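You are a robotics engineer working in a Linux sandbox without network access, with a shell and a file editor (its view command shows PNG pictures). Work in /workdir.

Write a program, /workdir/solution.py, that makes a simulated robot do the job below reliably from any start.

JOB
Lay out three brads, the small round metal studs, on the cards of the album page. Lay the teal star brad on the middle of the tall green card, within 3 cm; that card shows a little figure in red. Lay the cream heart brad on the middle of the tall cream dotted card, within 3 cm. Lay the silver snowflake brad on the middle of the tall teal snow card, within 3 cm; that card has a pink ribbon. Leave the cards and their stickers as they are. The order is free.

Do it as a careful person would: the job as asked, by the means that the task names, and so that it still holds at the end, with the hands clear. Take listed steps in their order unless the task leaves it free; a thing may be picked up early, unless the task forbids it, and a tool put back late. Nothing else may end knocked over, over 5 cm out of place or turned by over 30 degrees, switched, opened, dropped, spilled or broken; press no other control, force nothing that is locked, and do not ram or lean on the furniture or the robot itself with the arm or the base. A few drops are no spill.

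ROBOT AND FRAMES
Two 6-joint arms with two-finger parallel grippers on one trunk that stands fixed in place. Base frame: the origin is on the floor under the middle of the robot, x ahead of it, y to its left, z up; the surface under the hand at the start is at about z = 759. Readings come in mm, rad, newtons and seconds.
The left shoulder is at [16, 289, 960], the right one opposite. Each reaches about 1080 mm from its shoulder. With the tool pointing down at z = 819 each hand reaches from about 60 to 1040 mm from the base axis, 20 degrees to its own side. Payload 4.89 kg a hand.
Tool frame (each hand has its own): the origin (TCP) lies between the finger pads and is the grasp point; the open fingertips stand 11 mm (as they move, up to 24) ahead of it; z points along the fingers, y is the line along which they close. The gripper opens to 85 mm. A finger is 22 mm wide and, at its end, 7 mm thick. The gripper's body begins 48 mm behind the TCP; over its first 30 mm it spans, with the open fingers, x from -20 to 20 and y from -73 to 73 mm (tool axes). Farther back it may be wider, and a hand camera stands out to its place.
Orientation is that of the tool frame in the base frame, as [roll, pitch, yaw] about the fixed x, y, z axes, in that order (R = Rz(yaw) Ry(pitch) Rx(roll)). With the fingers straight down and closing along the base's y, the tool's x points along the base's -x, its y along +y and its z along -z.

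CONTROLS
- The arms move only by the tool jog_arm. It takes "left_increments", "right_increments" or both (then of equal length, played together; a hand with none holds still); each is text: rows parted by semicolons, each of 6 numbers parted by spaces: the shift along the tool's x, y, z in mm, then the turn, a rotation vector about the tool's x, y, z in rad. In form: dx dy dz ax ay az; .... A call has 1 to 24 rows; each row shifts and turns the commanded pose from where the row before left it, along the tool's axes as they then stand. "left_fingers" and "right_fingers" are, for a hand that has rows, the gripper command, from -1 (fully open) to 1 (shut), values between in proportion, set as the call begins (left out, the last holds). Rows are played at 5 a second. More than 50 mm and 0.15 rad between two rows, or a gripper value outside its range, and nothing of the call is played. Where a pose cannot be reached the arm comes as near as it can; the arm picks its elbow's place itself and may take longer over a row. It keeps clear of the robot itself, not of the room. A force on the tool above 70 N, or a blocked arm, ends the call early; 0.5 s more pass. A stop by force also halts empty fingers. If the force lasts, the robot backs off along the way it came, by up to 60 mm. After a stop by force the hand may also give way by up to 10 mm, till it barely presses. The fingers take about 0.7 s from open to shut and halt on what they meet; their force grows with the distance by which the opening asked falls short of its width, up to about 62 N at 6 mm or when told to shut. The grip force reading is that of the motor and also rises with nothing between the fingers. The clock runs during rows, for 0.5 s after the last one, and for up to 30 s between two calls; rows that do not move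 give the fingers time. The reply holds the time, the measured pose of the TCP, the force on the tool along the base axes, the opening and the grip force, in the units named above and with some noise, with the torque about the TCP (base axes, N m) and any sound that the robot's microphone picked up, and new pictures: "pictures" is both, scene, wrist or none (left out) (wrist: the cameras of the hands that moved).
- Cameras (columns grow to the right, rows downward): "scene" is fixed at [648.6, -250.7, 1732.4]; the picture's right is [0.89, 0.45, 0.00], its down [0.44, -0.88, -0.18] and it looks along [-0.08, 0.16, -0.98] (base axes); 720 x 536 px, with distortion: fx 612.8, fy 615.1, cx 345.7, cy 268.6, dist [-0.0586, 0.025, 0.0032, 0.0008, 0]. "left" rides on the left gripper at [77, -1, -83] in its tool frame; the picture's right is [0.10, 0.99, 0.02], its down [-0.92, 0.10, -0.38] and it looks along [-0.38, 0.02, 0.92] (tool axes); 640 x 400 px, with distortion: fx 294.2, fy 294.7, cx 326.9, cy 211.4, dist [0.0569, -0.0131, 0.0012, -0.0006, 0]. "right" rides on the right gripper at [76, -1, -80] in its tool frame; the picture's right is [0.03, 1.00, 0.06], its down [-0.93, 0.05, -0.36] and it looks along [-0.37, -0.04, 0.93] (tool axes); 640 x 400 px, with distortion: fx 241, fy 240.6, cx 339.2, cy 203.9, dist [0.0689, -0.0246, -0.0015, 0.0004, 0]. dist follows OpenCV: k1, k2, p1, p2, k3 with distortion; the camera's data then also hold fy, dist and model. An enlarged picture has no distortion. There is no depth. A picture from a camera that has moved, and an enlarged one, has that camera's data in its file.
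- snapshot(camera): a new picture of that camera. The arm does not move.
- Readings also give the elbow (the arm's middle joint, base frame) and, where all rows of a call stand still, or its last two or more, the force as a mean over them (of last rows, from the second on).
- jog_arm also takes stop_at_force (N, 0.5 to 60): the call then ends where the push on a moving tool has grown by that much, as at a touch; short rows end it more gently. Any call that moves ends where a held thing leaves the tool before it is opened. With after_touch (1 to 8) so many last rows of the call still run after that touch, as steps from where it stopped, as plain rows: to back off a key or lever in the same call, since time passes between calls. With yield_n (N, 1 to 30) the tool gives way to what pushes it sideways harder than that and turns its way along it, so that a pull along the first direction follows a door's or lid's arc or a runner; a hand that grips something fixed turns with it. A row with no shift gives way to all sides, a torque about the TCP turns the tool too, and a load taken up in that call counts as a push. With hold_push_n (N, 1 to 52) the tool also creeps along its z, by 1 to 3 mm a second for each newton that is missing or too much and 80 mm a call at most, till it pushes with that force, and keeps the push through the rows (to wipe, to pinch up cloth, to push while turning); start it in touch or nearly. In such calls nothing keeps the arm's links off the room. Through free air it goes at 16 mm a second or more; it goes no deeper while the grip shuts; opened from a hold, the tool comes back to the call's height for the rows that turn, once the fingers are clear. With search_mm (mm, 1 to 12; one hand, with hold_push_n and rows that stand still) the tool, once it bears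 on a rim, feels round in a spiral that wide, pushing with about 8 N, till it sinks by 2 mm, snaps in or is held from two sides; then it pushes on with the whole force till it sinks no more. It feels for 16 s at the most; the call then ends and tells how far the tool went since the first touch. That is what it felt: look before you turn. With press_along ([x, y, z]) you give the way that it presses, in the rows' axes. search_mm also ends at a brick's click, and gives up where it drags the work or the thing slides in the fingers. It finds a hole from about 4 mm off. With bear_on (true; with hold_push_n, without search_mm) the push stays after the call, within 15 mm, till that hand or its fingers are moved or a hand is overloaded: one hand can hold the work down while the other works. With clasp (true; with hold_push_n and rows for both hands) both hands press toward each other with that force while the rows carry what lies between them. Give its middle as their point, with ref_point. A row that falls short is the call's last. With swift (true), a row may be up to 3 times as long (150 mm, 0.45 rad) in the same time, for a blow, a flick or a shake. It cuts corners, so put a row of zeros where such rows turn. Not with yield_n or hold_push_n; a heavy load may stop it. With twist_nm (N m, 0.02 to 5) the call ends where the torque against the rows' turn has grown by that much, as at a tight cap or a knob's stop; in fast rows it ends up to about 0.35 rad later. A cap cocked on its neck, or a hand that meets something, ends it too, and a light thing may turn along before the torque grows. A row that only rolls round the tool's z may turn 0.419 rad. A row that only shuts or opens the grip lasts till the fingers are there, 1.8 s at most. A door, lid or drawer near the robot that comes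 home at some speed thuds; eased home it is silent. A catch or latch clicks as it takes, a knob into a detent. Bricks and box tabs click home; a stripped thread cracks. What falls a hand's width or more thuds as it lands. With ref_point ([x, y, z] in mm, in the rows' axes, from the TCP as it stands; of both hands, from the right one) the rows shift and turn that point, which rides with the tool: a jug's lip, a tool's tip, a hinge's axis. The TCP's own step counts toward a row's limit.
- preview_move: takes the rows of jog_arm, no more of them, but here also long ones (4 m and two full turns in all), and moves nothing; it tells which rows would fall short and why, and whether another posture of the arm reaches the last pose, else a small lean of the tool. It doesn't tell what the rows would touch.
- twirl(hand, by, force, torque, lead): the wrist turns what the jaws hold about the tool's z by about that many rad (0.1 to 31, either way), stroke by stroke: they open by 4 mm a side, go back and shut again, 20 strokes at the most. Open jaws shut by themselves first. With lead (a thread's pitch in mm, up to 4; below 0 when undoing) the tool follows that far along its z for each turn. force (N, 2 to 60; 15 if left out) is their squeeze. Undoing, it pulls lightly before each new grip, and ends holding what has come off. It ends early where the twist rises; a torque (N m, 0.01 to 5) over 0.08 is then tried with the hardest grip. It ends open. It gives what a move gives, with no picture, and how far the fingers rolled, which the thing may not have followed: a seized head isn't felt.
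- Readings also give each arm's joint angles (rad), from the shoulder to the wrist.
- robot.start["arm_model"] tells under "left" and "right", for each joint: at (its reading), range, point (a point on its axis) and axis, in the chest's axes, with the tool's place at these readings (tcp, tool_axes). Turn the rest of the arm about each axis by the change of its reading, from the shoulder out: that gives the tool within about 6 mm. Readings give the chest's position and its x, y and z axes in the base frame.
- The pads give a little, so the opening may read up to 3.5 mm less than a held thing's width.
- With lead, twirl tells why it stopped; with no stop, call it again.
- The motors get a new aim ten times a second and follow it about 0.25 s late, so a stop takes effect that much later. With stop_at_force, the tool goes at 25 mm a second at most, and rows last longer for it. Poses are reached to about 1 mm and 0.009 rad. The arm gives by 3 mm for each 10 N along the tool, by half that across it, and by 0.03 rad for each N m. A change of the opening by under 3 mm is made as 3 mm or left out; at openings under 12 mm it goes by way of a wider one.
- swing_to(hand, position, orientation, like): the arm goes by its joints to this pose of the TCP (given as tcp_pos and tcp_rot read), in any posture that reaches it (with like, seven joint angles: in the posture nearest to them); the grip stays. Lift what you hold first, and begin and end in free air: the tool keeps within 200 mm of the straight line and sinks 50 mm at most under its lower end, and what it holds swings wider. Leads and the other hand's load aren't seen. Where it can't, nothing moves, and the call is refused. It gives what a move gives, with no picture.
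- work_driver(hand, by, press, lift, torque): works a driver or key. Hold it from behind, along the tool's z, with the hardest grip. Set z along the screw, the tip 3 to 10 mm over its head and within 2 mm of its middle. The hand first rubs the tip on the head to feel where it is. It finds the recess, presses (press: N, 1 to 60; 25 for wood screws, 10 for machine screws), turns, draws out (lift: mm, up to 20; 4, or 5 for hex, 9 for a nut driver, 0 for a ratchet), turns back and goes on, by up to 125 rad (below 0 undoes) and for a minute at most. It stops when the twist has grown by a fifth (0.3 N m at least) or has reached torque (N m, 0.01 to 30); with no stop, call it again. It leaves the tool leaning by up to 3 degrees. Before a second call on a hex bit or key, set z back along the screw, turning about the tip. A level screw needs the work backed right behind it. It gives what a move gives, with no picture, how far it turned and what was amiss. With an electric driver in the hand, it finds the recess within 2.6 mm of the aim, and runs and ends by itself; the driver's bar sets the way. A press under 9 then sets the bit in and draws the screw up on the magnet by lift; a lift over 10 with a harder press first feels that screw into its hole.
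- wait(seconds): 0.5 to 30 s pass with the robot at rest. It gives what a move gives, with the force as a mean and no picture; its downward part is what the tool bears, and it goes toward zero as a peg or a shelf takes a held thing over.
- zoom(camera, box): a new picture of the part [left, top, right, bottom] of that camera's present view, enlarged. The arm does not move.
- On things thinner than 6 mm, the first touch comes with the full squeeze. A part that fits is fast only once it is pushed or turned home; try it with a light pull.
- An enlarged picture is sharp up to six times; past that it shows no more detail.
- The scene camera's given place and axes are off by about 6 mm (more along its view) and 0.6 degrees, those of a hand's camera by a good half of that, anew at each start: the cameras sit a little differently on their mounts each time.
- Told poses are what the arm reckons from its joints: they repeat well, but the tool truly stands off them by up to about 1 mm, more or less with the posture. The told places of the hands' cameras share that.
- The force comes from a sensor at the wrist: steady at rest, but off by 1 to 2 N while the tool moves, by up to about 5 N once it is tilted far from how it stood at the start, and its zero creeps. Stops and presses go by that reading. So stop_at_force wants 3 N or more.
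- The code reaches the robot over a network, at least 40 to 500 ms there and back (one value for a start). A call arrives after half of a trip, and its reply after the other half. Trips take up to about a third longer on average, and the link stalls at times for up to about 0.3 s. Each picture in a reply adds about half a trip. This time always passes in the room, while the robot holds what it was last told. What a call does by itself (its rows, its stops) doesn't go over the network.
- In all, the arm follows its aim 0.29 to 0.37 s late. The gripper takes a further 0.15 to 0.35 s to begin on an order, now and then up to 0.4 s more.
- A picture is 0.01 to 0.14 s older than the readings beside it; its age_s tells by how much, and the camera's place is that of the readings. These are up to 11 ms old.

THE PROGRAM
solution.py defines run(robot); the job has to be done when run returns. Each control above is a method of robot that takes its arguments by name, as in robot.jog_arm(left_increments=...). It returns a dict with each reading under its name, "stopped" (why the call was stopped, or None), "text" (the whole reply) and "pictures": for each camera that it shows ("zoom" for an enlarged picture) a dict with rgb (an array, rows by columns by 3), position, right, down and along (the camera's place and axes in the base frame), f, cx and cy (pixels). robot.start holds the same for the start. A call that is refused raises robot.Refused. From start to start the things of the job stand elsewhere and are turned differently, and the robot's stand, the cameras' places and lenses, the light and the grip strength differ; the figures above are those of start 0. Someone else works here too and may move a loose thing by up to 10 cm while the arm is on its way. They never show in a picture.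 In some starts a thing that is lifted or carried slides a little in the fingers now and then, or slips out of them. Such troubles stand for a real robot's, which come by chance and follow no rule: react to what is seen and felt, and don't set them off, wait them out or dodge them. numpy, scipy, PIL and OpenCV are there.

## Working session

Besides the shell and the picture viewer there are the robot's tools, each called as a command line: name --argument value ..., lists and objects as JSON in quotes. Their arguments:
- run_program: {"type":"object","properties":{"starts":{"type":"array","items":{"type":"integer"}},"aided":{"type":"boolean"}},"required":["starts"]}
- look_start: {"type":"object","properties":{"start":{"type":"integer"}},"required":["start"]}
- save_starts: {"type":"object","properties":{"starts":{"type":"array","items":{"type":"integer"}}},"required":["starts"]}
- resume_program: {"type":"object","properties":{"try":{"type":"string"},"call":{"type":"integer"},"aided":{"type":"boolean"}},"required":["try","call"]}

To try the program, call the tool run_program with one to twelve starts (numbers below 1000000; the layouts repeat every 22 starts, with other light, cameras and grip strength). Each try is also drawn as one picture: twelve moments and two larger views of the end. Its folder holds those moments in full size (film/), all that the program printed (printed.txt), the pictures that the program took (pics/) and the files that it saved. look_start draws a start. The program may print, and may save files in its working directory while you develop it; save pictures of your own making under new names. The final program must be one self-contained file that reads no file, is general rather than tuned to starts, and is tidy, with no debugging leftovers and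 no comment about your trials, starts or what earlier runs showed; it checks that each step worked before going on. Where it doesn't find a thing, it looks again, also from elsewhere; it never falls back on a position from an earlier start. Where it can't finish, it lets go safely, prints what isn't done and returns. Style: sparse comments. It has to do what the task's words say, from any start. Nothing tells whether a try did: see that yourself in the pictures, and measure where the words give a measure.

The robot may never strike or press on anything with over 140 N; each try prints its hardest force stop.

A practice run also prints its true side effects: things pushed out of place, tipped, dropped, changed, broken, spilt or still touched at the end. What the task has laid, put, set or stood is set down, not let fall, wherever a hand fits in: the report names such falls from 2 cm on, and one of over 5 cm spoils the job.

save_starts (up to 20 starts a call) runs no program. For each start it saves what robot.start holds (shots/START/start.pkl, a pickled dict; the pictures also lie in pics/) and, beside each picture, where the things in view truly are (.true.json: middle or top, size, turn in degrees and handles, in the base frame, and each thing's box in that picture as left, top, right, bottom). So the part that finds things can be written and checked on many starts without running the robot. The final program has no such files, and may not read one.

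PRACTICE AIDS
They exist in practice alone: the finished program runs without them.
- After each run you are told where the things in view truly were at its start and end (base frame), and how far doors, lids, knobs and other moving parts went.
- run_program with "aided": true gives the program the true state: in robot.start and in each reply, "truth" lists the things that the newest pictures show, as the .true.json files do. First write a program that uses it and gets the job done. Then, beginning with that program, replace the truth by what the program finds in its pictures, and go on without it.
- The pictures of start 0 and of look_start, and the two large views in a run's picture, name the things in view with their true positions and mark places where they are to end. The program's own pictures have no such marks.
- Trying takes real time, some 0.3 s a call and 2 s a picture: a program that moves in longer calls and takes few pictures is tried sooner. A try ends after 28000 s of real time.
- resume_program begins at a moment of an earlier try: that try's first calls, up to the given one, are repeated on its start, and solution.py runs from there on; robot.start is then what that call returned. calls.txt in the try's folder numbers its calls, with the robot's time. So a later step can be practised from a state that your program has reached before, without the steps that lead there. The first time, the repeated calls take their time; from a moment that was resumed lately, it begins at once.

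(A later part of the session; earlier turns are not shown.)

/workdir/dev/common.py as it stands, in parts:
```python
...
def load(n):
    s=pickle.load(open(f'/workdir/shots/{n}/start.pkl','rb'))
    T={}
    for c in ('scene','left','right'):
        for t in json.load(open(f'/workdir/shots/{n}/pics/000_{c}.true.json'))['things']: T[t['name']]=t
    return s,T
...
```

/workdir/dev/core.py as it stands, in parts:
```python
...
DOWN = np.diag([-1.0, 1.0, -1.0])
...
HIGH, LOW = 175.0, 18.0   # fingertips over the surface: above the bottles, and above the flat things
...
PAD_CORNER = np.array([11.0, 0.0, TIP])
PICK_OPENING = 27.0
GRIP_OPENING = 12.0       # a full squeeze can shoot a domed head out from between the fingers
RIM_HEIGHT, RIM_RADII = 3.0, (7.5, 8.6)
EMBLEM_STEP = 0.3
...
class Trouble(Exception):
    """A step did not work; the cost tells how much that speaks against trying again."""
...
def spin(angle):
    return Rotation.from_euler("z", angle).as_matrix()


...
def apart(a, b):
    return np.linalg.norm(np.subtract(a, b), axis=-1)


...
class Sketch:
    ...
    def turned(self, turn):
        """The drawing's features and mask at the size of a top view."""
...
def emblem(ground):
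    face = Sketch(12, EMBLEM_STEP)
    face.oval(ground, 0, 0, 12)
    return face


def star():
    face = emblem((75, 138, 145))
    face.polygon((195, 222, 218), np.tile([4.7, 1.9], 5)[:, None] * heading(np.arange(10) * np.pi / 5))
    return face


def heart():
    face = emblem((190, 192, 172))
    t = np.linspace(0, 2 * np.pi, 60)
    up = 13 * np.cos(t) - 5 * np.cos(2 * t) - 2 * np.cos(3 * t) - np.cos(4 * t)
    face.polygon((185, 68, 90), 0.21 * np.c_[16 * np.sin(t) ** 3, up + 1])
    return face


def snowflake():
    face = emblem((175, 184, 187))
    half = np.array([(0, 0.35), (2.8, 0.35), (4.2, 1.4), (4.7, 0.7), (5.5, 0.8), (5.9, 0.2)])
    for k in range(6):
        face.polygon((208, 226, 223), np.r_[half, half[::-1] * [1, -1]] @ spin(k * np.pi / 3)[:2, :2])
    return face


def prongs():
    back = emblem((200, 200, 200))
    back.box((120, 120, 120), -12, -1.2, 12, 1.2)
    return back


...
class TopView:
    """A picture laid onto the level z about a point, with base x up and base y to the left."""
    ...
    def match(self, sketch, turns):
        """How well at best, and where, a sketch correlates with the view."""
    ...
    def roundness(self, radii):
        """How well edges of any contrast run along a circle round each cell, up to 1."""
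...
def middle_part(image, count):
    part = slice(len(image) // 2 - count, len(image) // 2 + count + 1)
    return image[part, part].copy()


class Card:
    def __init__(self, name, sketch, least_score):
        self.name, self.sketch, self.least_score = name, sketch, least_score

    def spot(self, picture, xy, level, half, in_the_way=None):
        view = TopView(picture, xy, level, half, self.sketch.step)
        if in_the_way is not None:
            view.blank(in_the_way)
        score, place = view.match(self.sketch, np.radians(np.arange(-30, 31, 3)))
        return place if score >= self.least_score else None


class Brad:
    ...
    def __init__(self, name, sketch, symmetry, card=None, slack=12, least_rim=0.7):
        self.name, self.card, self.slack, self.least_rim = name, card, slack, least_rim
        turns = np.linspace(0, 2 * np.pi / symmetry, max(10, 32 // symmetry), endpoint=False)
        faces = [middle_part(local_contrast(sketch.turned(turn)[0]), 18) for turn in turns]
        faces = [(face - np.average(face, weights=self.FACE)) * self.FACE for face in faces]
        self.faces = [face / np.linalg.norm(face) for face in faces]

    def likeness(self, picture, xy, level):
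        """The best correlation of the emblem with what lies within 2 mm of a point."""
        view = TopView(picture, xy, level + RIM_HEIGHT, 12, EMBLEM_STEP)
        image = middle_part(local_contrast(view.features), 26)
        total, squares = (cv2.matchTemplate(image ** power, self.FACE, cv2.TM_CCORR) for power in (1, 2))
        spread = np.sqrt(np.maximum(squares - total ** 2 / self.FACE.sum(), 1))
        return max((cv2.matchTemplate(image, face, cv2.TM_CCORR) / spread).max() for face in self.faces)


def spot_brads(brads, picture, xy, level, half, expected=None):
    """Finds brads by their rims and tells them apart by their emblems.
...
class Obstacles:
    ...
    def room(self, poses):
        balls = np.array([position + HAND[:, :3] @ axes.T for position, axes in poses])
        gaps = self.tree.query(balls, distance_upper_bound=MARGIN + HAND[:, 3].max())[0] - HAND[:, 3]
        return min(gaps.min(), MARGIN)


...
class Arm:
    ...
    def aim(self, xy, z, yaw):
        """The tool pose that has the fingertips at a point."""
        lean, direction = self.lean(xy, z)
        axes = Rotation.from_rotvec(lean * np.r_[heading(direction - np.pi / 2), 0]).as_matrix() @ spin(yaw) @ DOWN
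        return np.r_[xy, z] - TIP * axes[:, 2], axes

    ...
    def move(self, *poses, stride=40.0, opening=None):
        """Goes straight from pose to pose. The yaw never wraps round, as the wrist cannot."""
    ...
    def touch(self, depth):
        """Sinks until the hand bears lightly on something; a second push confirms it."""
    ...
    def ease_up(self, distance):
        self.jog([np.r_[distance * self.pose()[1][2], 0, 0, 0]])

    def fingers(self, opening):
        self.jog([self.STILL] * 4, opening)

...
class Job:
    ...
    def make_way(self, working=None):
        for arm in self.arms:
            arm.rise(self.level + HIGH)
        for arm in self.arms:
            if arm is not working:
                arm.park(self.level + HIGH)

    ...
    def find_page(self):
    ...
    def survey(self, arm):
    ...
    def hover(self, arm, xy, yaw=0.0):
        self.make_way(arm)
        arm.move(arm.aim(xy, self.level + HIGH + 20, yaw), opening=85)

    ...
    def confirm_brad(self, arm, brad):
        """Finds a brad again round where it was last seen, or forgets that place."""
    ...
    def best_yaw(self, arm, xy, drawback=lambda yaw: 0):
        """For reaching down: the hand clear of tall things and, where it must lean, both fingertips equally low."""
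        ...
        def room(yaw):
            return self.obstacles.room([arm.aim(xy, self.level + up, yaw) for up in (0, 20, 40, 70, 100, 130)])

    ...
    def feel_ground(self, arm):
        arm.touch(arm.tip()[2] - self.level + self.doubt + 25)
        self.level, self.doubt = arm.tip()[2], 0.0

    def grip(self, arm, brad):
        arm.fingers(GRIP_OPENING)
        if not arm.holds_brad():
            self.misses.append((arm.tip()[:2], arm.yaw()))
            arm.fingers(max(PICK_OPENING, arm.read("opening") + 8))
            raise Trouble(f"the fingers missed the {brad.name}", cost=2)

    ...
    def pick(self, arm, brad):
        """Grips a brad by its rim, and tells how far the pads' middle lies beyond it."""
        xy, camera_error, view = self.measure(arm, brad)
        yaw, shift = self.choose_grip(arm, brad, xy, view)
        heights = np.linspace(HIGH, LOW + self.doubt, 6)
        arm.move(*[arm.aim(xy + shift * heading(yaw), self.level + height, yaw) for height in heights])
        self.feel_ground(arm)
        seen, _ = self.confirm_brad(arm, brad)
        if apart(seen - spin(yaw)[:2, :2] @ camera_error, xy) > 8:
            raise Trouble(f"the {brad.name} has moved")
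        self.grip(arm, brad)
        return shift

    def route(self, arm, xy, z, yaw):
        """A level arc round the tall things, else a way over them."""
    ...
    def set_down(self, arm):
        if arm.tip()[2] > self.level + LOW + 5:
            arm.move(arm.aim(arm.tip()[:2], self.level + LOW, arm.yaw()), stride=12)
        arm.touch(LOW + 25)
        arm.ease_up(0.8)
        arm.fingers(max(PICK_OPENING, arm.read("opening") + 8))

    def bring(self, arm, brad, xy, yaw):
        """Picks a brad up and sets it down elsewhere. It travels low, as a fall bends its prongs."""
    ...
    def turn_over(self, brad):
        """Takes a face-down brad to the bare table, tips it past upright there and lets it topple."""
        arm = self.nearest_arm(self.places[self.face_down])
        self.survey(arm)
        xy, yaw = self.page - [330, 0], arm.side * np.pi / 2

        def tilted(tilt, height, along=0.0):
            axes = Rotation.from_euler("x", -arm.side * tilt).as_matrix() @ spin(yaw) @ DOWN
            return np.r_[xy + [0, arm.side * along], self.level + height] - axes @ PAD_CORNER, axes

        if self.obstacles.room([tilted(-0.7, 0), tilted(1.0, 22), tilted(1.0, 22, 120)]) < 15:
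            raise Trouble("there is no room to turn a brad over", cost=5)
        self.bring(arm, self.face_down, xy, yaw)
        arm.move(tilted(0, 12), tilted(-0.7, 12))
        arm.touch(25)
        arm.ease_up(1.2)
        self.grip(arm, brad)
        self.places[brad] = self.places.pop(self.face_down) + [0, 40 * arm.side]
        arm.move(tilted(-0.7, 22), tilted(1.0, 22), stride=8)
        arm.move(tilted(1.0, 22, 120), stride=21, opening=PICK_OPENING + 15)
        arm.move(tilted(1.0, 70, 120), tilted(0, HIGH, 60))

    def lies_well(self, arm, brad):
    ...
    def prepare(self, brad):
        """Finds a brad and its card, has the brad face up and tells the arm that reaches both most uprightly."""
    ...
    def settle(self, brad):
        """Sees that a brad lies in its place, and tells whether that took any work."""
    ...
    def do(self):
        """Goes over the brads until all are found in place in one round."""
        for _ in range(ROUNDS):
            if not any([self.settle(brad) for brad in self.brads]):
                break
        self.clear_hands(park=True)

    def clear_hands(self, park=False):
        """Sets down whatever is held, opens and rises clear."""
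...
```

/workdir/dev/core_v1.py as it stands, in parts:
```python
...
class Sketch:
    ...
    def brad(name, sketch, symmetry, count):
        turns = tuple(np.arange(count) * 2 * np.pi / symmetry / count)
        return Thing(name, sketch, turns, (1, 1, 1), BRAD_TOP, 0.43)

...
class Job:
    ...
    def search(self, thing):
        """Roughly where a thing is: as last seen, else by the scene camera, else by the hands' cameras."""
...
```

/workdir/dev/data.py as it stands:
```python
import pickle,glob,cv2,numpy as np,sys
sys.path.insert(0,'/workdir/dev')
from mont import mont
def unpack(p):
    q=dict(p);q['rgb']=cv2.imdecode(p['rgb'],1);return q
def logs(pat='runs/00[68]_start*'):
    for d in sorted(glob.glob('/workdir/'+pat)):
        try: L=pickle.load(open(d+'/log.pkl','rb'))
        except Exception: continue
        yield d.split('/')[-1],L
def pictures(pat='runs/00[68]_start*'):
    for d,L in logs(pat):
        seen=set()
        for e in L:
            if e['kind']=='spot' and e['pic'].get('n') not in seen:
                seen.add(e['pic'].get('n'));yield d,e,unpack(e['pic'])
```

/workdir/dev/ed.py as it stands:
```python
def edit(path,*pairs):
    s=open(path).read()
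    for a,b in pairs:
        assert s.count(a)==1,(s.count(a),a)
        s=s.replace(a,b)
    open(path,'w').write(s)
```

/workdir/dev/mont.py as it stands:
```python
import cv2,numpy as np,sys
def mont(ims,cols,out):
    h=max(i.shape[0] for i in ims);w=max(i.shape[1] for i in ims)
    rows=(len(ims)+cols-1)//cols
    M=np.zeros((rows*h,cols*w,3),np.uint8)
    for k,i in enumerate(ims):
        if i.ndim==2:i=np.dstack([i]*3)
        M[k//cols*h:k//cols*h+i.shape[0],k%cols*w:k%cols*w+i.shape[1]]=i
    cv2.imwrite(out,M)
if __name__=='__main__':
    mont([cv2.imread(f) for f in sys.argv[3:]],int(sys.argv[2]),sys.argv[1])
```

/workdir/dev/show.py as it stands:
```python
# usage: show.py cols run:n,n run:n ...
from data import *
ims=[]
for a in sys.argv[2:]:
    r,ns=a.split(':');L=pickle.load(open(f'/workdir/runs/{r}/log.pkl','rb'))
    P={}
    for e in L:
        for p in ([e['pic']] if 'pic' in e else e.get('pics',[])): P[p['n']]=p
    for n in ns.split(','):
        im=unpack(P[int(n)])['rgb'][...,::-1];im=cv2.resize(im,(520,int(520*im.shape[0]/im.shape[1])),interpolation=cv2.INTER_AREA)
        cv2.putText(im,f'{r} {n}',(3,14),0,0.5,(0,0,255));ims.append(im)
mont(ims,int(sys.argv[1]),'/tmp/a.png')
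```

```bash
cd /workdir/dev && python - <<'E'
from ed import edit
edit('core.py',
('''        xy, yaw = self.page - [330, 0], arm.side * np.pi / 2

        def tilted(tilt, height, along=0.0):
            axes = Rotation.from_euler("x", -arm.side * tilt).as_matrix() @ spin(yaw) @ DOWN
            return np.r_[xy + [0, arm.side * along], self.level + height] - axes @ PAD_CORNER, axes

        if self.obstacles.room([tilted(-0.7, 0), tilted(1.0, 22), tilted(1.0, 22, 120)]) < 15:
            raise Trouble("there is no room to turn a brad over", cost=5)
        self.bring(arm, self.face_down, xy, yaw)
        arm.move(tilted(0, 12), tilted(-0.7, 12))
        arm.touch(25)
        arm.ease_up(1.2)
        self.grip(arm, brad)
        self.places[brad] = self.places.pop(self.face_down) + [0, 40 * arm.side]
        arm.move(tilted(-0.7, 22), tilted(1.0, 22), stride=8)
        arm.move(tilted(1.0, 22, 120), stride=21, opening=PICK_OPENING + 15)
        arm.move(tilted(1.0, 70, 120), tilted(0, HIGH, 60))
''','''        xy, yaw = self.page + [-330, 50 * arm.side], arm.side * np.pi / 2
        first, last = TILTS

        def tilted(tilt, height):
            axes = Rotation.from_euler("x", -arm.side * tilt).as_matrix() @ spin(yaw) @ DOWN
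            return np.r_[xy, self.level + height] - axes @ PAD_CORNER, axes

        if self.obstacles.room([tilted(first, 0), tilted(0, 0), tilted(last, 20)]) < 15:
            raise Trouble("there is no room to turn a brad over", cost=5)
        self.bring(arm, self.face_down, xy, yaw)
        arm.move(tilted(0, 10), tilted(first, 10))
        self.feel_ground(arm, PAD_CORNER)
        self.grip(arm, brad)
        self.places[brad] = self.places.pop(self.face_down)
        arm.move(tilted(first, 24), tilted(last, 24), stride=8)
        arm.touch(15)
        arm.fingers(45)
        arm.move(tilted(last, 55), tilted(0, HIGH))
'''.replace("self.feel_ground(arm, PAD_CORNER)","arm.touch(25)").replace("tilted(first, 24), tilted(last, 24)","tilted(first, 24), tilted(last, 24)")),
('PICK_OPENING = 27.0\n','TILTS = (-0.85, 1.1)      # as far as the camera and the wrist clear the table\nPICK_OPENING = 27.0\n'))
E
cd ..; grep "brads" runs/018_start3/log.txt | sed -n 7,32p | cut -c1-120;  grep -n -A12 "prong" runs/018_start3/log.txt | grep -A3 "prong" | grep prong | cut -c1-70 | tail -22
```

```text
  brads 57 left face-down brad | brad 0.91 [441.4   2.8] 
  brads 60 left face-down brad | brad 0.82 [438.2   1.6] 
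  brads 64 left face-down brad | brad 0.95 [447.    3.8] 
  brads 88 left teal star brad
  brads 89 left teal star brad | snowflake 0.90 [506.  -38.9] err [ 5.  -1.9]
  brads 91 scene None | snowflake 0.85 [494.4 -36.2] err [-6.6  0.8]
  brads 92 scene None | heart 0.80 [ 581.2 -176.2] err [-4.8  0.8] | snowflake 0.86 [494.4 -36.2] err [-6.6  0.8]
  brads 93 scene None
  brads 94 scene None | heart 0.80 [ 581.2 -176.2] err [-4.8  0.8]
  brads 95 scene None
  brads 96 scene None
  brads 97 scene None | heart 0.79 [ 581.2 -176.2] err [-4.8  0.8]
  brads 98 scene None
  brads 99 scene None
  brads 100 scene None
  brads 101 scene None | brad 0.94 [418.4  23.4] 
  brads 102 scene None | snowflake 0.85 [494.4 -36.2] err [-6.6  0.8] | brad 0.94 [418.4  23.4] 
  brads 103 scene None
  brads 104 scene None
  brads 105 scene None
  brads 106 scene None
  brads 107 scene None
  brads 108 scene None | star 0.71 [988.4 225.4] err [563.4 202.4]
  brads 117 left teal star brad
  brads 118 left teal star brad
  brads 120 scene None | snowflake 0.86 [494.4 -36.2] err [-6.6  0.8]
17:  prong [569.4 -39.6] 51 ERR [ 0.4 -0.6] 1
66:  prong [439.8   2.2] 21 ERR [-0.2  0.2] 2
338:  prong [ 586.2 -177. ] 117 ERR [0.2 0. ] -6
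359:  prong [ 543.6 -130.4] 120 ERR [-0.4 -0.4] -3
425:  prong [399.2  14.2] 159 ERR [ -6.8 -10.8] -47
444:  prong [406.4  24.8] 27 ERR [0.4 0.8] 1
492:  prong [449.   16.7] 33 ERR [-0.   0.7] 0
538:  prong [411.   20.8] 129 ERR [0.  0.8] -1
561:  prong [414.4  23. ] 129 ERR [0.4 1. ] -1
607:  prong [388.9   3.9] 153 ERR [-0.1 -0.1] 2
653:  prong [401.9  29. ] 3 ERR [-0.1 -0. ] 1
692:  prong [416.7  57.3] 156 ERR [-0.3  0.3] -1
726:  prong [500.6 -37. ] 135 ERR [-0.4 -0. ] -1
791:  prong [677.   15.8] 57 ERR [0.  0.8] 0
843:  prong [466.8   5.8] 0 ERR [-0.2 -0.2] 1
899:  prong [400.2  38.6] 144 ERR [0.2 0.6] 1
948:  prong [415.5  14.3] 141 ERR [-8.5  5.3] -47
965:  prong [406.5  18.9] 144 ERR [0.5 0.9] 1
1014:  prong [406.  42.] 30 ERR [0. 0.] 0
1063:  prong [430.5  17.6] 78 ERR [0.5 0.6] -52
1112:  prong [441.3  33.4] 24 ERR [0.3 0.4] 0
1316:  prong [415.8  15. ] 21 ERR [-0.2 -0. ] -1
```

```bash
cd /workdir; sed -n '420,425p;943,948p;1058,1063p' runs/018_start3/log.txt | grep brads | cut -c1-100; cd dev; python show.py 3 018_start3:108,117,88,$(sed -n '420,425p;943,948p;1058,1063p' ../runs/018_start3/log.txt | grep brads | awk '{print $2}' | paste -sd,) 2>&1 | tail -1
```

```text
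  brads 408 left face-down brad | brad 0.90 [393.8   4. ] 
  brads 411 left face-down brad | brad 0.87 [404.6  24.4] 
  brads 854 left face-down brad | brad 0.92 [408.1  20.1] 
  brads 857 left face-down brad | brad 0.89 [422.9   8.5] 
  brads 954 left face-down brad | brad 0.90 [431.9  18.8]  | star 0.93 [ 4.275e+02 -4.000e-01] err [
  brads 957 left face-down brad | star 0.80 [424.3  -2. ] err [-1.7 -2. ] | brad 0.88 [429.1  16.4] 
```

View /tmp/a.png

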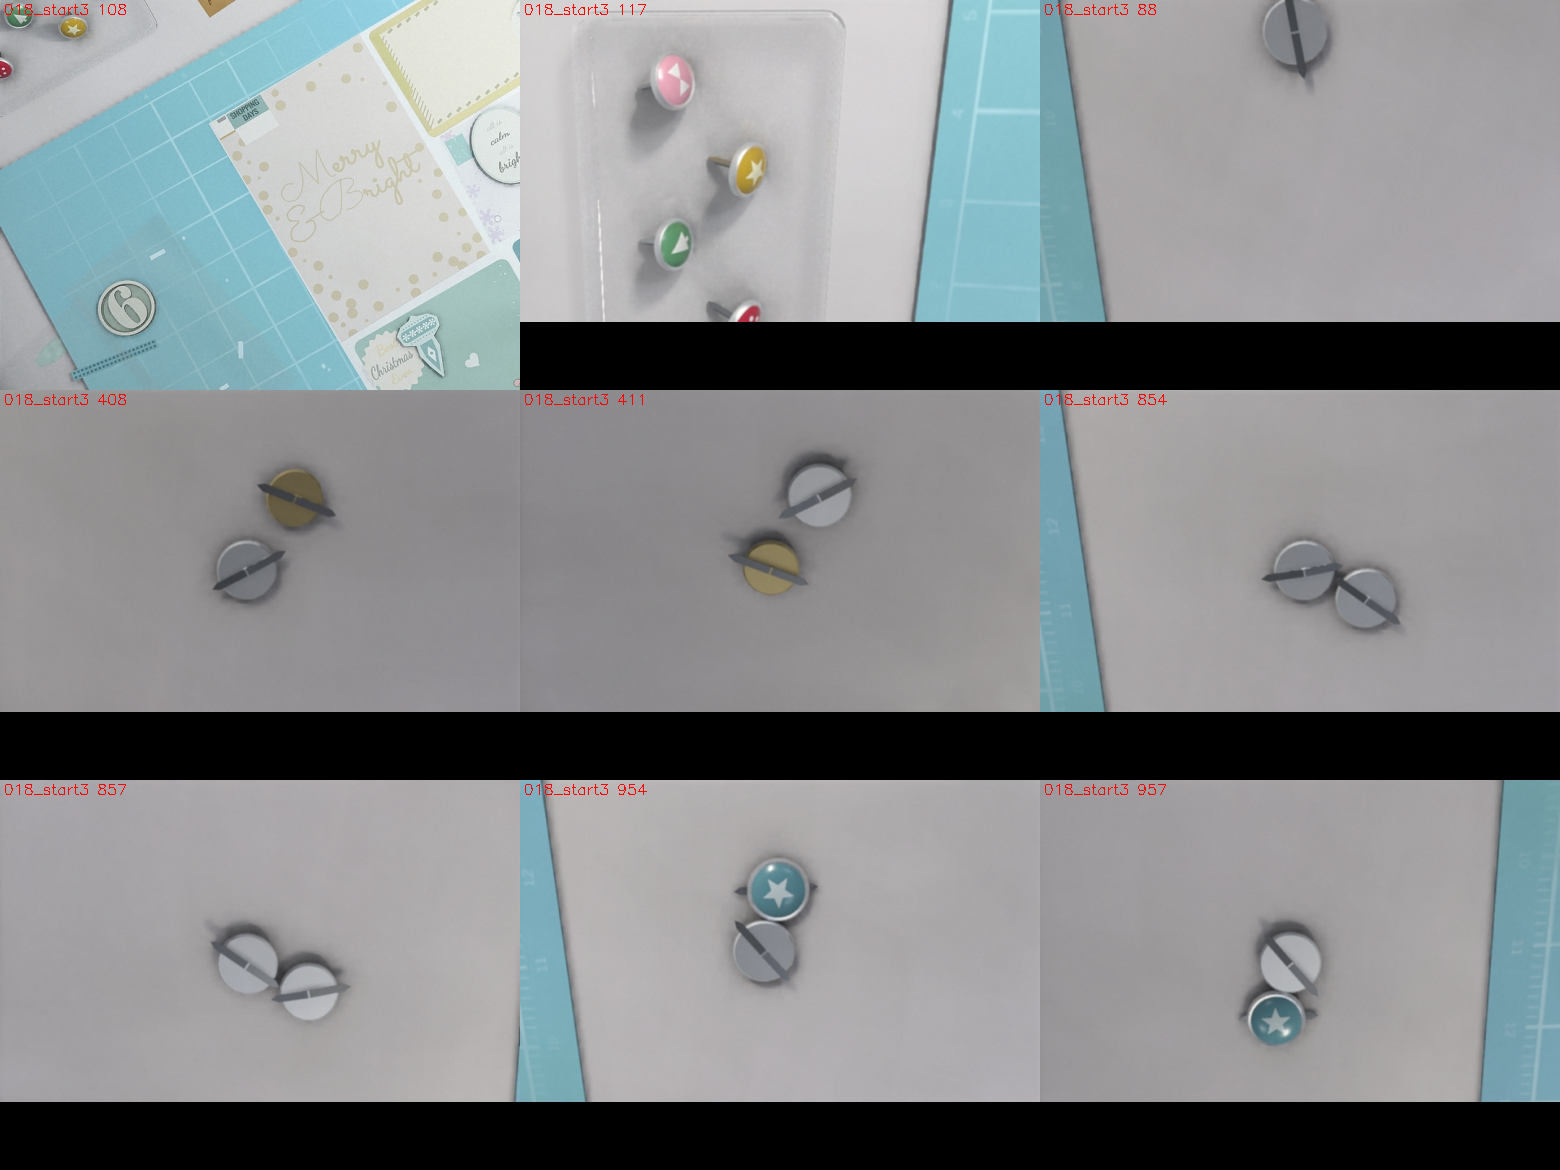

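```bash
cd /workdir/dev && cat data.py | head -30; cat > t_tint.py <<'E'
from data import *
import core,glob
from multiprocessing import Pool
B={'teal star brad':(core.star(),5),'cream heart brad':(core.heart(),1),'silver snowflake brad':(core.snowflake(),6)}
BR=[core.Brad(n,*a) for n,a in B.items()]
def tint(f):
    f=core.middle_part(f,21)[...,1:];r=np.hypot(*np.mgrid[-21:22,-21:22])*0.3
    return np.median(f[(r>4)&(r<6)],0)-np.median(f[r<2],0)
def job(fn):
    out=[]
    for e in pickle.load(open(fn,'rb')):
        if e['kind']!='spot' or 'brad' not in e['name']:continue
        if 'start3' in fn and e['pic']['n']>200: continue
        p=unpack(e['pic'])
        for b,xy in core.spot_brads(BR,p,e['xy'],e['level'],min(np.max(e['half']),160)).items():
            t=e['truth'].get(b.name)
            if not t: continue
            v=core.TopView(p,xy,e['level']+3,12,0.3)
            out.append((b.name,core.apart(xy,t['centre'][:2])<35,*tint(v.features),fn[14:-8],p['n']))
    return out
if __name__=='__main__':
    cv2.setNumThreads(1)
    R=sum(Pool(4).map(job,sorted(glob.glob('/workdir/runs/0[01][4-9]_*/log.pkl'))),[])
    pickle.dump(R,open('/tmp/tint.pkl','wb'))
    for n,(s,_) in B.items():
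        T=np.array([r[2:4] for r in R if r[0]==n and r[1]]);print(n,tint(s.turned(0)[0]).round(2),len(T),np.percentile(T,[0,1,50,99,100],axis=0).T.round(2).tolist())
        print('  false',[(np.round(r[2:4],2).tolist(),*r[4:]) for r in R if r[0]==n and not r[1]][:8])
E
nproc; timeout 560 python t_tint.py
```

```text
import pickle,glob,cv2,numpy as np,sys
sys.path.insert(0,'/workdir/dev')
from mont import mont
def unpack(p):
    q=dict(p);q['rgb']=cv2.imdecode(p['rgb'],1);return q
def logs(pat='runs/00[68]_start*'):
    for d in sorted(glob.glob('/workdir/'+pat)):
        try: L=pickle.load(open(d+'/log.pkl','rb'))
        except Exception: continue
        yield d.split('/')[-1],L
def pictures(pat='runs/00[68]_start*'):
    for d,L in logs(pat):
        seen=set()
        for e in L:
            if e['kind']=='spot' and e['pic'].get('n') not in seen:
                seen.add(e['pic'].get('n'));yield d,e,unpack(e['pic'])
2
teal star brad [-0.42 -0.27] 348 [[-0.35, -0.34, -0.27, -0.21, -0.06], [-0.21, -0.2, -0.18, -0.13, -0.04]]
  false [([0.14000000059604645, 0.5899999737739563], '018_start3', 108), ([0.14000000059604645, 0.5899999737739563], '018_start3', 137), ([0.14000000059604645, 0.5899999737739563], '018_start3', 166), ([0.12999999523162842, 0.5899999737739563], '018_start3', 195)]
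cream heart brad [-0.91 -0.11] 360 [[-0.96, -0.95, -0.76, -0.52, -0.3], [-0.2, -0.19, -0.11, -0.03, -0.03]]
  false []
silver snowflake brad [ 0.02 -0.01] 236 [[-0.03, -0.02, -0.0, 0.0, 0.01], [-0.04, -0.03, -0.0, 0.0, 0.0]]
  false []
```

```bash
cd /workdir/dev && python - <<'E'
from ed import edit
edit('core.py',
('''class Card:
''','''def tint(image):
    """The colour of a brad's ground against that of its emblem."""
    colours, radius = middle_part(image, 21)[..., 1:], EMBLEM_STEP * np.hypot(*np.mgrid[-21:22, -21:22])
    return np.median(colours[(radius > 4) & (radius < 6)], 0) - np.median(colours[radius < 2], 0)


class Card:
'''),
('''        self.faces = [face / np.linalg.norm(face) for face in faces]
''','''        self.faces = [face / np.linalg.norm(face) for face in faces]
        self.tint = 0.65 * tint(sketch.turned(0)[0])
'''),
('''        """The best correlation of the emblem with what lies within 2 mm of a point."""
        view = TopView(picture, xy, level + RIM_HEIGHT, 12, EMBLEM_STEP)
''','''        """The best correlation of the emblem with what lies within 2 mm of a point, if the colours agree."""
        view = TopView(picture, xy, level + RIM_HEIGHT, 12, EMBLEM_STEP)
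        if self.card and apart(tint(view.features), self.tint) > 0.15 + 0.65 * np.linalg.norm(self.tint):
            return 0.0
'''))
E
cat > x8.py <<'E'


def run(robot):
    j=Job(robot)
    def T(tag,b):
        j.make_way();robot.snapshot(camera='scene');t=_R['truth'][b.name]
        print(tag,b.name.split()[1],t['centre'],t['tilt'],robot.n);return t
    j.find_page();b=j.brads[int(j.page[0])%3];fd=j.face_down
    for k in range(4):
        try:
            j.prepare(b);j.face_down=b;j.turn_over(b)
        except Trouble as t: print('(setup',str(t)[:60]);j.clear_hands()
        j.face_down=fd;t=T('(flipped',b)
        if t['tilt']>90:break
    try:
        a=j.arms[0];xy=np.array(t['centre'][:2]);yaw=(np.radians(t['yaw'])+np.pi/2)%np.pi-np.pi/2
        j.hover(a,xy);a.move(a.aim(xy,j.level+18,yaw),opening=27);a.touch(40);a.fingers(12);a.ease_up(18)
        g=np.array(_R['truth']['green mouse card']['centre'][:2])+(-40,-110)
        a.move(*j.route(a,g,j.level+18,1.0));j.set_down(a)
    except Trouble as e: print('(setup',str(e)[:60])
    j.clear_hands();t=T('(put',b)
    j=Job.__new__(Job) if 0 else j
    j.places={};j.do()
    for b in j.brads: T('RESULT',b)
E
cd ..; cat dev/core.py dev/x8.py dev/tail.py > solution.py; python -c "import solution"
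```

```text
(no output)
```

run_program --starts '[3,8,9]' --aided true

```text
start 3: the program ran to its end; ended at 742 s after 321 calls; force stops 0; side effects: none; picture: runs/021_start3/film.png
truly, at the start (base frame, mm): teal star brad middle [569.0, -39.0, 766.0], turned -130.0 degrees; green mouse card middle [677.0, 116.0, 763.0], turned -89.0 degrees; cream heart brad middle [586.0, -177.0, 766.0], turned 123.0 degrees; cream dotted card middle [833.0, 126.0, 763.0], turned -89.0 degrees; silver snowflake brad middle [501.0, -37.0, 766.0], turned 136.0 degrees; teal snow card middle [843.0, -82.0, 763.0], turned -89.0 degrees; white paint cap middle [598.0, -354.0, 843.0], turned -98.0 degrees; small frosted pot middle [669.0, 278.0, 776.0], turned -89.0 degrees; masking tape roll middle [570.0, 223.0, 772.0], turned -89.0 degrees; red tip cap middle [694.0, -71.0, 886.0], turned -89.0 degrees; dark grey cap middle [739.0, -241.0, 845.0], turned -89.0 degrees; tiny holly cutout middle [674.0, 247.0, 763.0], turned -89.0 degrees; green paint bottle middle [598.0, -354.0, 803.0], turned -98.0 degrees; frosted snowflake middle [621.0, -165.0, 763.0], turned -89.0 degrees; zigzag border cutout middle [657.0, -209.0, 764.0], turned -89.0 degrees; gingham paper scrap middle [711.0, 301.0, 763.0], turned -89.0 degrees
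truly, at the end (base frame, mm): teal star brad middle [675.0, 116.0, 766.0], turned -2.0 degrees; green mouse card middle [677.0, 116.0, 763.0], turned -89.0 degrees; cream heart brad middle [834.0, 125.0, 766.0], turned -174.0 degrees; cream dotted card middle [833.0, 126.0, 763.0], turned -89.0 degrees; silver snowflake brad middle [836.0, -85.0, 766.0], turned 143.0 degrees; teal snow card middle [843.0, -82.0, 763.0], turned -89.0 degrees; circle punch lever middle [521.0, -410.0, 821.0], turned to -15.0 degrees (shut -15.0, open 1.0); circle punch ram middle [521.0, -412.0, 798.0], slid to -13.6 (shut -14.0, open 2.0); white paint cap middle [598.0, -354.0, 843.0], turned -98.0 degrees; yellow circle punch middle [521.0, -410.0, 787.0], turned -5.0 degrees; inner red case latch middle [525.0, 432.0, 786.0], turned to -0.0 degrees (shut 0.0, open 80.0); green paint bottle middle [598.0, -354.0, 803.0], turned -98.0 degrees; masking tape roll middle [570.0, 223.0, 772.0], turned -89.0 degrees; white foam dot middle [551.0, 95.0, 764.0], turned -89.0 degrees; frosted snowflake middle [621.0, -165.0, 763.0], turned -89.0 degrees; tiny holly cutout middle [659.0, 333.0, 761.0], turned -60.0 degrees
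truly, parts that move: circle punch lever turns from -15 (shut) to 1 (open) degrees: -15 at the start, -15 to -15 on the way, -15 at the end; inner red case latch turns from 0 (shut) to 80 (open) degrees: -0 at the start, -0 to -0 on the way, -0 at the end; silver snowflake brad short prong turns from 0 (shut) to 90 (open) degrees: 90 at the start, 90 to 90.1 on the way, 90.1 at the end; silver snowflake brad long prong turns from 0 (shut) to 90 (open) degrees: 90 at the start, 90 to 90.5 on the way, 90.5 at the end; teal star brad short prong turns from 0 (shut) to 90 (open) degrees: 90 at the start, 90 to 90.5 on the way, 90.5 at the end; teal star brad long prong turns from 0 (shut) to 90 (open) degrees: 90 at the start, 90 to 90.1 on the way, 90.1 at the end; cream heart brad long prong turns from 0 (shut) to 90 (open) degrees: 90 at the start, 90 to 90.4 on the way, 90.4 at the end; cream heart brad short prong turns from 0 (shut) to 90 (open) degrees: 90 at the start, 90 to 90.1 on the way, 90.1 at the end
(flipped star [429.0, -36.0, 763.0] 180 39
(put star [637.0, 4.0, 766.0] 180 54
RESULT star [675.0, 116.0, 766.0] 0 319
RESULT heart [834.0, 125.0, 766.0] 0 320
RESULT snowflake [836.0, -85.0, 766.0] 0 321

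start 8: the program ran to its end; ended at 812 s after 382 calls; force stops 0; side effects: none; picture: runs/021_start8/film.png
truly, at the start (base frame, mm): teal star brad middle [536.0, -229.0, 757.0], turned -46.0 degrees; green mouse card middle [650.0, 85.0, 755.0], turned -90.0 degrees; cream heart brad middle [557.0, -3.0, 757.0], turned 69.0 degrees; cream dotted card middle [806.0, 93.0, 755.0], turned -90.0 degrees; silver snowflake brad middle [537.0, -164.0, 757.0], turned -115.0 degrees; teal snow card middle [814.0, -115.0, 755.0], turned -90.0 degrees; masking tape roll middle [545.0, 194.0, 763.0], turned -90.0 degrees; small frosted pot middle [644.0, 247.0, 767.0], turned -90.0 degrees; tiny holly cutout middle [649.0, 217.0, 754.0], turned -90.0 degrees; white paint cap middle [569.0, -387.0, 834.0], turned -56.0 degrees; tiny holly cutout middle [631.0, 306.0, 752.0], turned -70.0 degrees; gingham paper scrap middle [686.0, 270.0, 754.0], turned -90.0 degrees; white foam dot middle [524.0, 65.0, 755.0], turned -90.0 degrees; scalloped sticker middle [704.0, 120.0, 755.0], turned -90.0 degrees; green paint bottle middle [569.0, -387.0, 795.0], turned -56.0 degrees; tiny paper heart middle [681.0, 81.0, 755.0], turned -90.0 degrees
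truly, at the end (base frame, mm): teal star brad middle [643.0, 83.0, 758.0], turned 0.0 degrees; green mouse card middle [650.0, 85.0, 755.0], turned -90.0 degrees; cream heart brad middle [795.0, 90.0, 758.0], turned 28.0 degrees; cream dotted card middle [807.0, 93.0, 755.0], turned -90.0 degrees; silver snowflake brad middle [817.0, -115.0, 758.0], turned -113.0 degrees; teal snow card middle [814.0, -115.0, 755.0], turned -90.0 degrees; white paint cap middle [569.0, -387.0, 834.0], turned -56.0 degrees; inner red case latch middle [512.0, 409.0, 776.0], turned to -0.0 degrees (shut 0.0, open 80.0); green paint bottle middle [569.0, -387.0, 795.0], turned -56.0 degrees; circle punch lever middle [516.0, -523.0, 812.0], turned to -15.0 degrees (shut -15.0, open 1.0); masking tape roll middle [545.0, 194.0, 763.0], turned -90.0 degrees; circle punch ram middle [515.0, -524.0, 790.0], slid to -13.6 (shut -14.0, open 2.0); yellow circle punch middle [516.0, -523.0, 778.0], turned -43.0 degrees; frosted snowflake middle [591.0, -195.0, 754.0], turned -90.0 degrees; zigzag border cutout middle [627.0, -240.0, 755.0], turned -90.0 degrees; small frosted pot middle [644.0, 247.0, 767.0], turned -90.0 degrees
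truly, parts that move: circle punch lever turns from -15 (shut) to 1 (open) degrees: -15 at the start, -15 to -15 on the way, -15 at the end; inner red case latch turns from 0 (shut) to 80 (open) degrees: -0 at the start, -0 to -0 on the way, -0 at the end; circle punch ram slides from -14 (shut) to 2 (open) mm: -13.6 at the start, -13.6 to -13.6 on the way, -13.6 at the end; silver snowflake brad long prong turns from 0 (shut) to 90 (open) degrees: 90 at the start, 88 to 90.1 on the way, 88.4 at the end; silver snowflake brad short prong turns from 0 (shut) to 90 (open) degrees: 90 at the start, 88.7 to 90.1 on the way, 88.7 at the end; teal star brad short prong turns from 0 (shut) to 90 (open) degrees: 90 at the start, 90 to 90.1 on the way, 90.1 at the end; teal star brad long prong turns from 0 (shut) to 90 (open) degrees: 90 at the start, 90 to 90.4 on the way, 90.4 at the end; cream heart brad short prong turns from 0 (shut) to 90 (open) degrees: 90 at the start, 90 to 90.1 on the way, 90.1 at the end
(setup the silver snowflake brad is not where it was
(flipped snowflake [510.0, -72.0, 757.0] 0 26
(flipped snowflake [408.0, -77.0, 755.0] 180 62
(put snowflake [610.0, -25.0, 758.0] 180 77
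silver snowflake brad: stopped in row 12 (right hand): the held thing left the tool; the commanded pose is now the measured one
silver snowflake brad: the silver snowflake brad lies face down
RESULT star [643.0, 83.0, 758.0] 0 380
RESULT heart [795.0, 90.0, 758.0] 0 381
RESULT snowflake [817.0, -115.0, 758.0] 2 382

start 9: the program ran to its end; ended at 2911 s after 1522 calls; force stops 0; side effects: none; picture: runs/021_start9/film.png
truly, at the start (base frame, mm): teal star brad middle [623.0, -47.0, 766.0], turned -3.0 degrees; green mouse card middle [725.0, 174.0, 764.0], turned -85.0 degrees; cream heart brad middle [569.0, 89.0, 766.0], turned 165.0 degrees; cream dotted card middle [881.0, 195.0, 764.0], turned -85.0 degrees; silver snowflake brad middle [602.0, 20.0, 766.0], turned 108.0 degrees; teal snow card middle [906.0, -11.0, 764.0], turned -85.0 degrees; white paint cap middle [719.0, -274.0, 843.0], turned -36.0 degrees; inner red case latch middle [557.0, 483.0, 786.0], turned to -0.0 degrees (shut 0.0, open 80.0); masking tape roll middle [612.0, 274.0, 773.0], turned -85.0 degrees; green paint bottle middle [719.0, -274.0, 804.0], turned -36.0 degrees; dark grey cap middle [813.0, -177.0, 845.0], turned -85.0 degrees; small frosted pot middle [706.0, 335.0, 776.0], turned -85.0 degrees; tiny holly cutout middle [708.0, 392.0, 762.0], turned -85.0 degrees; red tip cap middle [756.0, -11.0, 886.0], turned -85.0 degrees; zigzag border cutout middle [729.0, -152.0, 764.0], turned -85.0 degrees; tiny holly cutout middle [713.0, 305.0, 764.0], turned -85.0 degrees
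truly, at the end (base frame, mm): teal star brad middle [732.0, 178.0, 767.0], turned 2.0 degrees; green mouse card middle [726.0, 174.0, 764.0], turned -85.0 degrees; cream heart brad middle [884.0, 200.0, 767.0], turned -4.0 degrees; cream dotted card middle [881.0, 195.0, 764.0], turned -85.0 degrees; silver snowflake brad middle [903.0, -12.0, 767.0], turned -162.0 degrees; teal snow card middle [906.0, -12.0, 764.0], turned -85.0 degrees; inner red case latch middle [557.0, 483.0, 786.0], turned to -0.0 degrees (shut 0.0, open 80.0); masking tape roll middle [612.0, 274.0, 773.0], turned -85.0 degrees; circle punch lever middle [659.0, -437.0, 821.0], turned to -15.0 degrees (shut -15.0, open 1.0); white foam dot middle [602.0, 144.0, 764.0], turned -85.0 degrees; circle punch ram middle [659.0, -438.0, 799.0], slid to -13.6 (shut -14.0, open 2.0); white paint cap middle [719.0, -274.0, 843.0], turned -36.0 degrees; yellow circle punch middle [660.0, -436.0, 788.0], turned -23.0 degrees
truly, parts that move: inner red case latch turns from 0 (shut) to 80 (open) degrees: -0 at the start, -0 to -0 on the way, -0 at the end; circle punch lever turns from -15 (shut) to 1 (open) degrees: -15 at the start, -15 to -15 on the way, -15 at the end; circle punch ram slides from -14 (shut) to 2 (open) mm: -13.6 at the start, -13.6 to -13.6 on the way, -13.6 at the end; cream heart brad long prong turns from 0 (shut) to 90 (open) degrees: 90 at the start, 90 to 90.3 on the way, 90.3 at the end; cream heart brad short prong turns from 0 (shut) to 90 (open) degrees: 90 at the start, 90 to 90.3 on the way, 90.3 at the end; silver snowflake brad long prong turns from 0 (shut) to 90 (open) degrees: 90 at the start, 90 to 92.8 on the way, 92.8 at the end; silver snowflake brad short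 prong turns from 0 (shut) to 90 (open) degrees: 90 at the start, 90 to 90.1 on the way, 90.1 at the end; teal star brad short prong turns from 0 (shut) to 90 (open) degrees: 90 at the start, 90 to 90.1 on the way, 90.1 at the end
(flipped heart [475.0, 155.0, 764.0] 180 38
(put heart [685.0, 65.0, 767.0] 180 52
cream heart brad: the face-down brad is not where it was
cream heart brad: the face-down brad is not where it was
cream heart brad: the face-down brad is not where it was
cream heart brad: the face-down brad is not where it was
cream heart brad: the face-down brad is not where it was
cream heart brad: the face-down brad is not where it was
cream heart brad: the face-down brad is not where it was
cream heart brad: the face-down brad is not where it was
RESULT star [732.0, 178.0, 767.0] 0 1520
RESULT heart [884.0, 200.0, 767.0] 0 1521
RESULT snowflake [903.0, -12.0, 767.0] 0 1522
```

```bash
cd /workdir; python - <<'E'
import re,numpy as np
for r,t,lim in (('021_start3',(637,4),(54,190)),('021_start8',(610,-25),(77,300)),('021_start9',(685,65),(52,420))):
    out=[]
    for l in open(f'runs/{r}/log.txt'):
        m=re.match(r'  brads (\d+) (\w+) ([\w\- ]+)',l)
        if not m or not lim[0]<int(m[1])<lim[1]: continue
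        k=re.search(r'\| brad ([\d.]+) \[(.*?)\]',l)
        if k:
            p=np.array(k[2].split(),float);out.append(f"{m[1]}{m[2][0]}{'*' if 'face' in m[3] else ''}:{k[1]}"+('' if np.linalg.norm(p-t)<30 else str(p.round().astype(int).tolist())))
        elif 'face' in m[3]: out.append(f'{m[1]}*NONE')
    print(r,' '.join(out))
E
```

```text
021_start3 56s:0.92 61s:0.92 77l:0.92 80r:0.94 91l:0.95 94r:0.93 133l:0.95 147l:0.95
021_start8 79s:0.91 118l:0.94 121l:0.94 138s:0.91 143s:0.92 159r:0.92 161r:0.95 173r:0.94 175r:0.94 215r:0.95 229r:0.95 277r*:0.95 280r*:0.95 284r*:0.95
021_start9 108r:0.87 161l:0.88 223l*:0.85 226l*:0.91 230*NONE 231*NONE 311l:0.87 373l*:0.90 376l*:0.87 381*NONE 382*NONE 409r:0.85
```

```bash
cd /workdir/dev; python show.py 3 021_start9:223,226,230,381,54,59 2>&1 | tail -1; cat > /tmp/q.py <<'E'
import sys;sys.path.insert(0,'/workdir/dev')
from data import *
import core
fd=core.Brad('x',core.prongs(),2,least_rim=0.43)
for e in pickle.load(open('/workdir/runs/021_start9/log.pkl','rb')):
    if e['kind']=='spot' and e['pic']['n'] in (223,226,230,381,54,59,373,376):
        p=unpack(e['pic']);v=core.TopView(p,np.array([685.,65]),e['level']+3,28,0.4);r=v.roundness(core.RIM_RADII);xy=v.xy[np.unravel_index(r.argmax(),r.shape)]
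        print(p['n'],r.max().round(2),xy.round(),round(float(fd.likeness(p,xy,e['level'])),2))
E
python /tmp/q.py
```

```text
54 0.43 [688.  51.] 0.4
223 0.51 [689.  60.] 0.85
226 0.53 [669.  64.] 0.64
230 0.38 [684.  68.] 0.83
373 0.54 [669.  64.] 0.64
376 0.5 [676.  57.] 0.66
381 0.39 [684.  68.] 0.81
```

View /tmp/a.png

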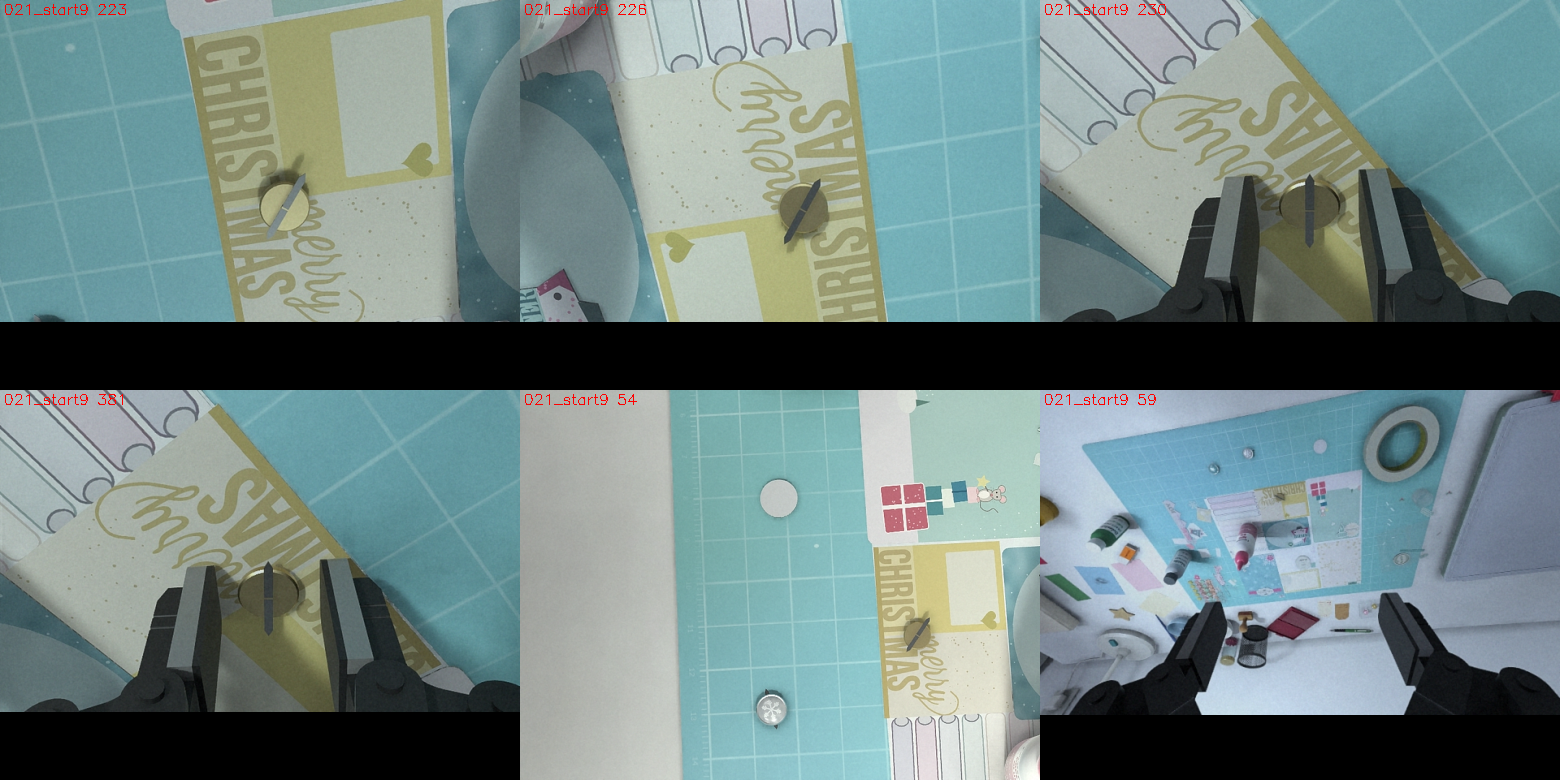

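```bash
cd /workdir/dev && python - <<'E'
from ed import edit
edit('core.py',
('''        seen, _ = self.confirm_brad(arm, brad)
        if apart(seen - spin(yaw)[:2, :2] @ camera_error, xy) > 8:
            raise Trouble(f"the {brad.name} has moved")
''','''        if brad is not self.face_down:
            seen, _ = self.confirm_brad(arm, brad)
            if apart(seen - spin(yaw)[:2, :2] @ camera_error, xy) > 8:
                raise Trouble(f"the {brad.name} has moved")
'''))
E
cat > x9.py <<'E'


def run(robot):
    j=Job(robot);j.find_page();robot.snapshot(camera='scene');G=_R['truth']['green mouse card'];g=np.array(G['centre'][:2]);M=spin(np.radians(G['yaw']+90))[:2,:2]
    spots=[[(-50,-110),(-52,-28),(-20,-22),(50,-110),(55,35)],[(-50,-110),(-50,-75),(-15,-22),(60,-70),(110,-110)],[(-60,-280),(-40,-200),(-30,-130),(120,-228),(218,-200)]]
    for b,S in zip(j.brads,spots):
        a=j.prepare(b);j.survey(a)
        for s in S:
            for k in range(3):
                try:
                    a=j.prepare(b);xy=g+M@s;j.make_way(a);j.bring(a,b,xy,j.best_yaw(a,xy));j.clear_hands();break
                except Trouble as t: print('TROUBLE',b.name,'before',s,robot.n,str(t)[:70]);j.clear_hands()
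        j.settle(b)
    j.do()
E
cd ..; cat dev/core.py dev/x9.py dev/tail.py > solution.py; python -c "import solution"
```

```text
(no output)
```

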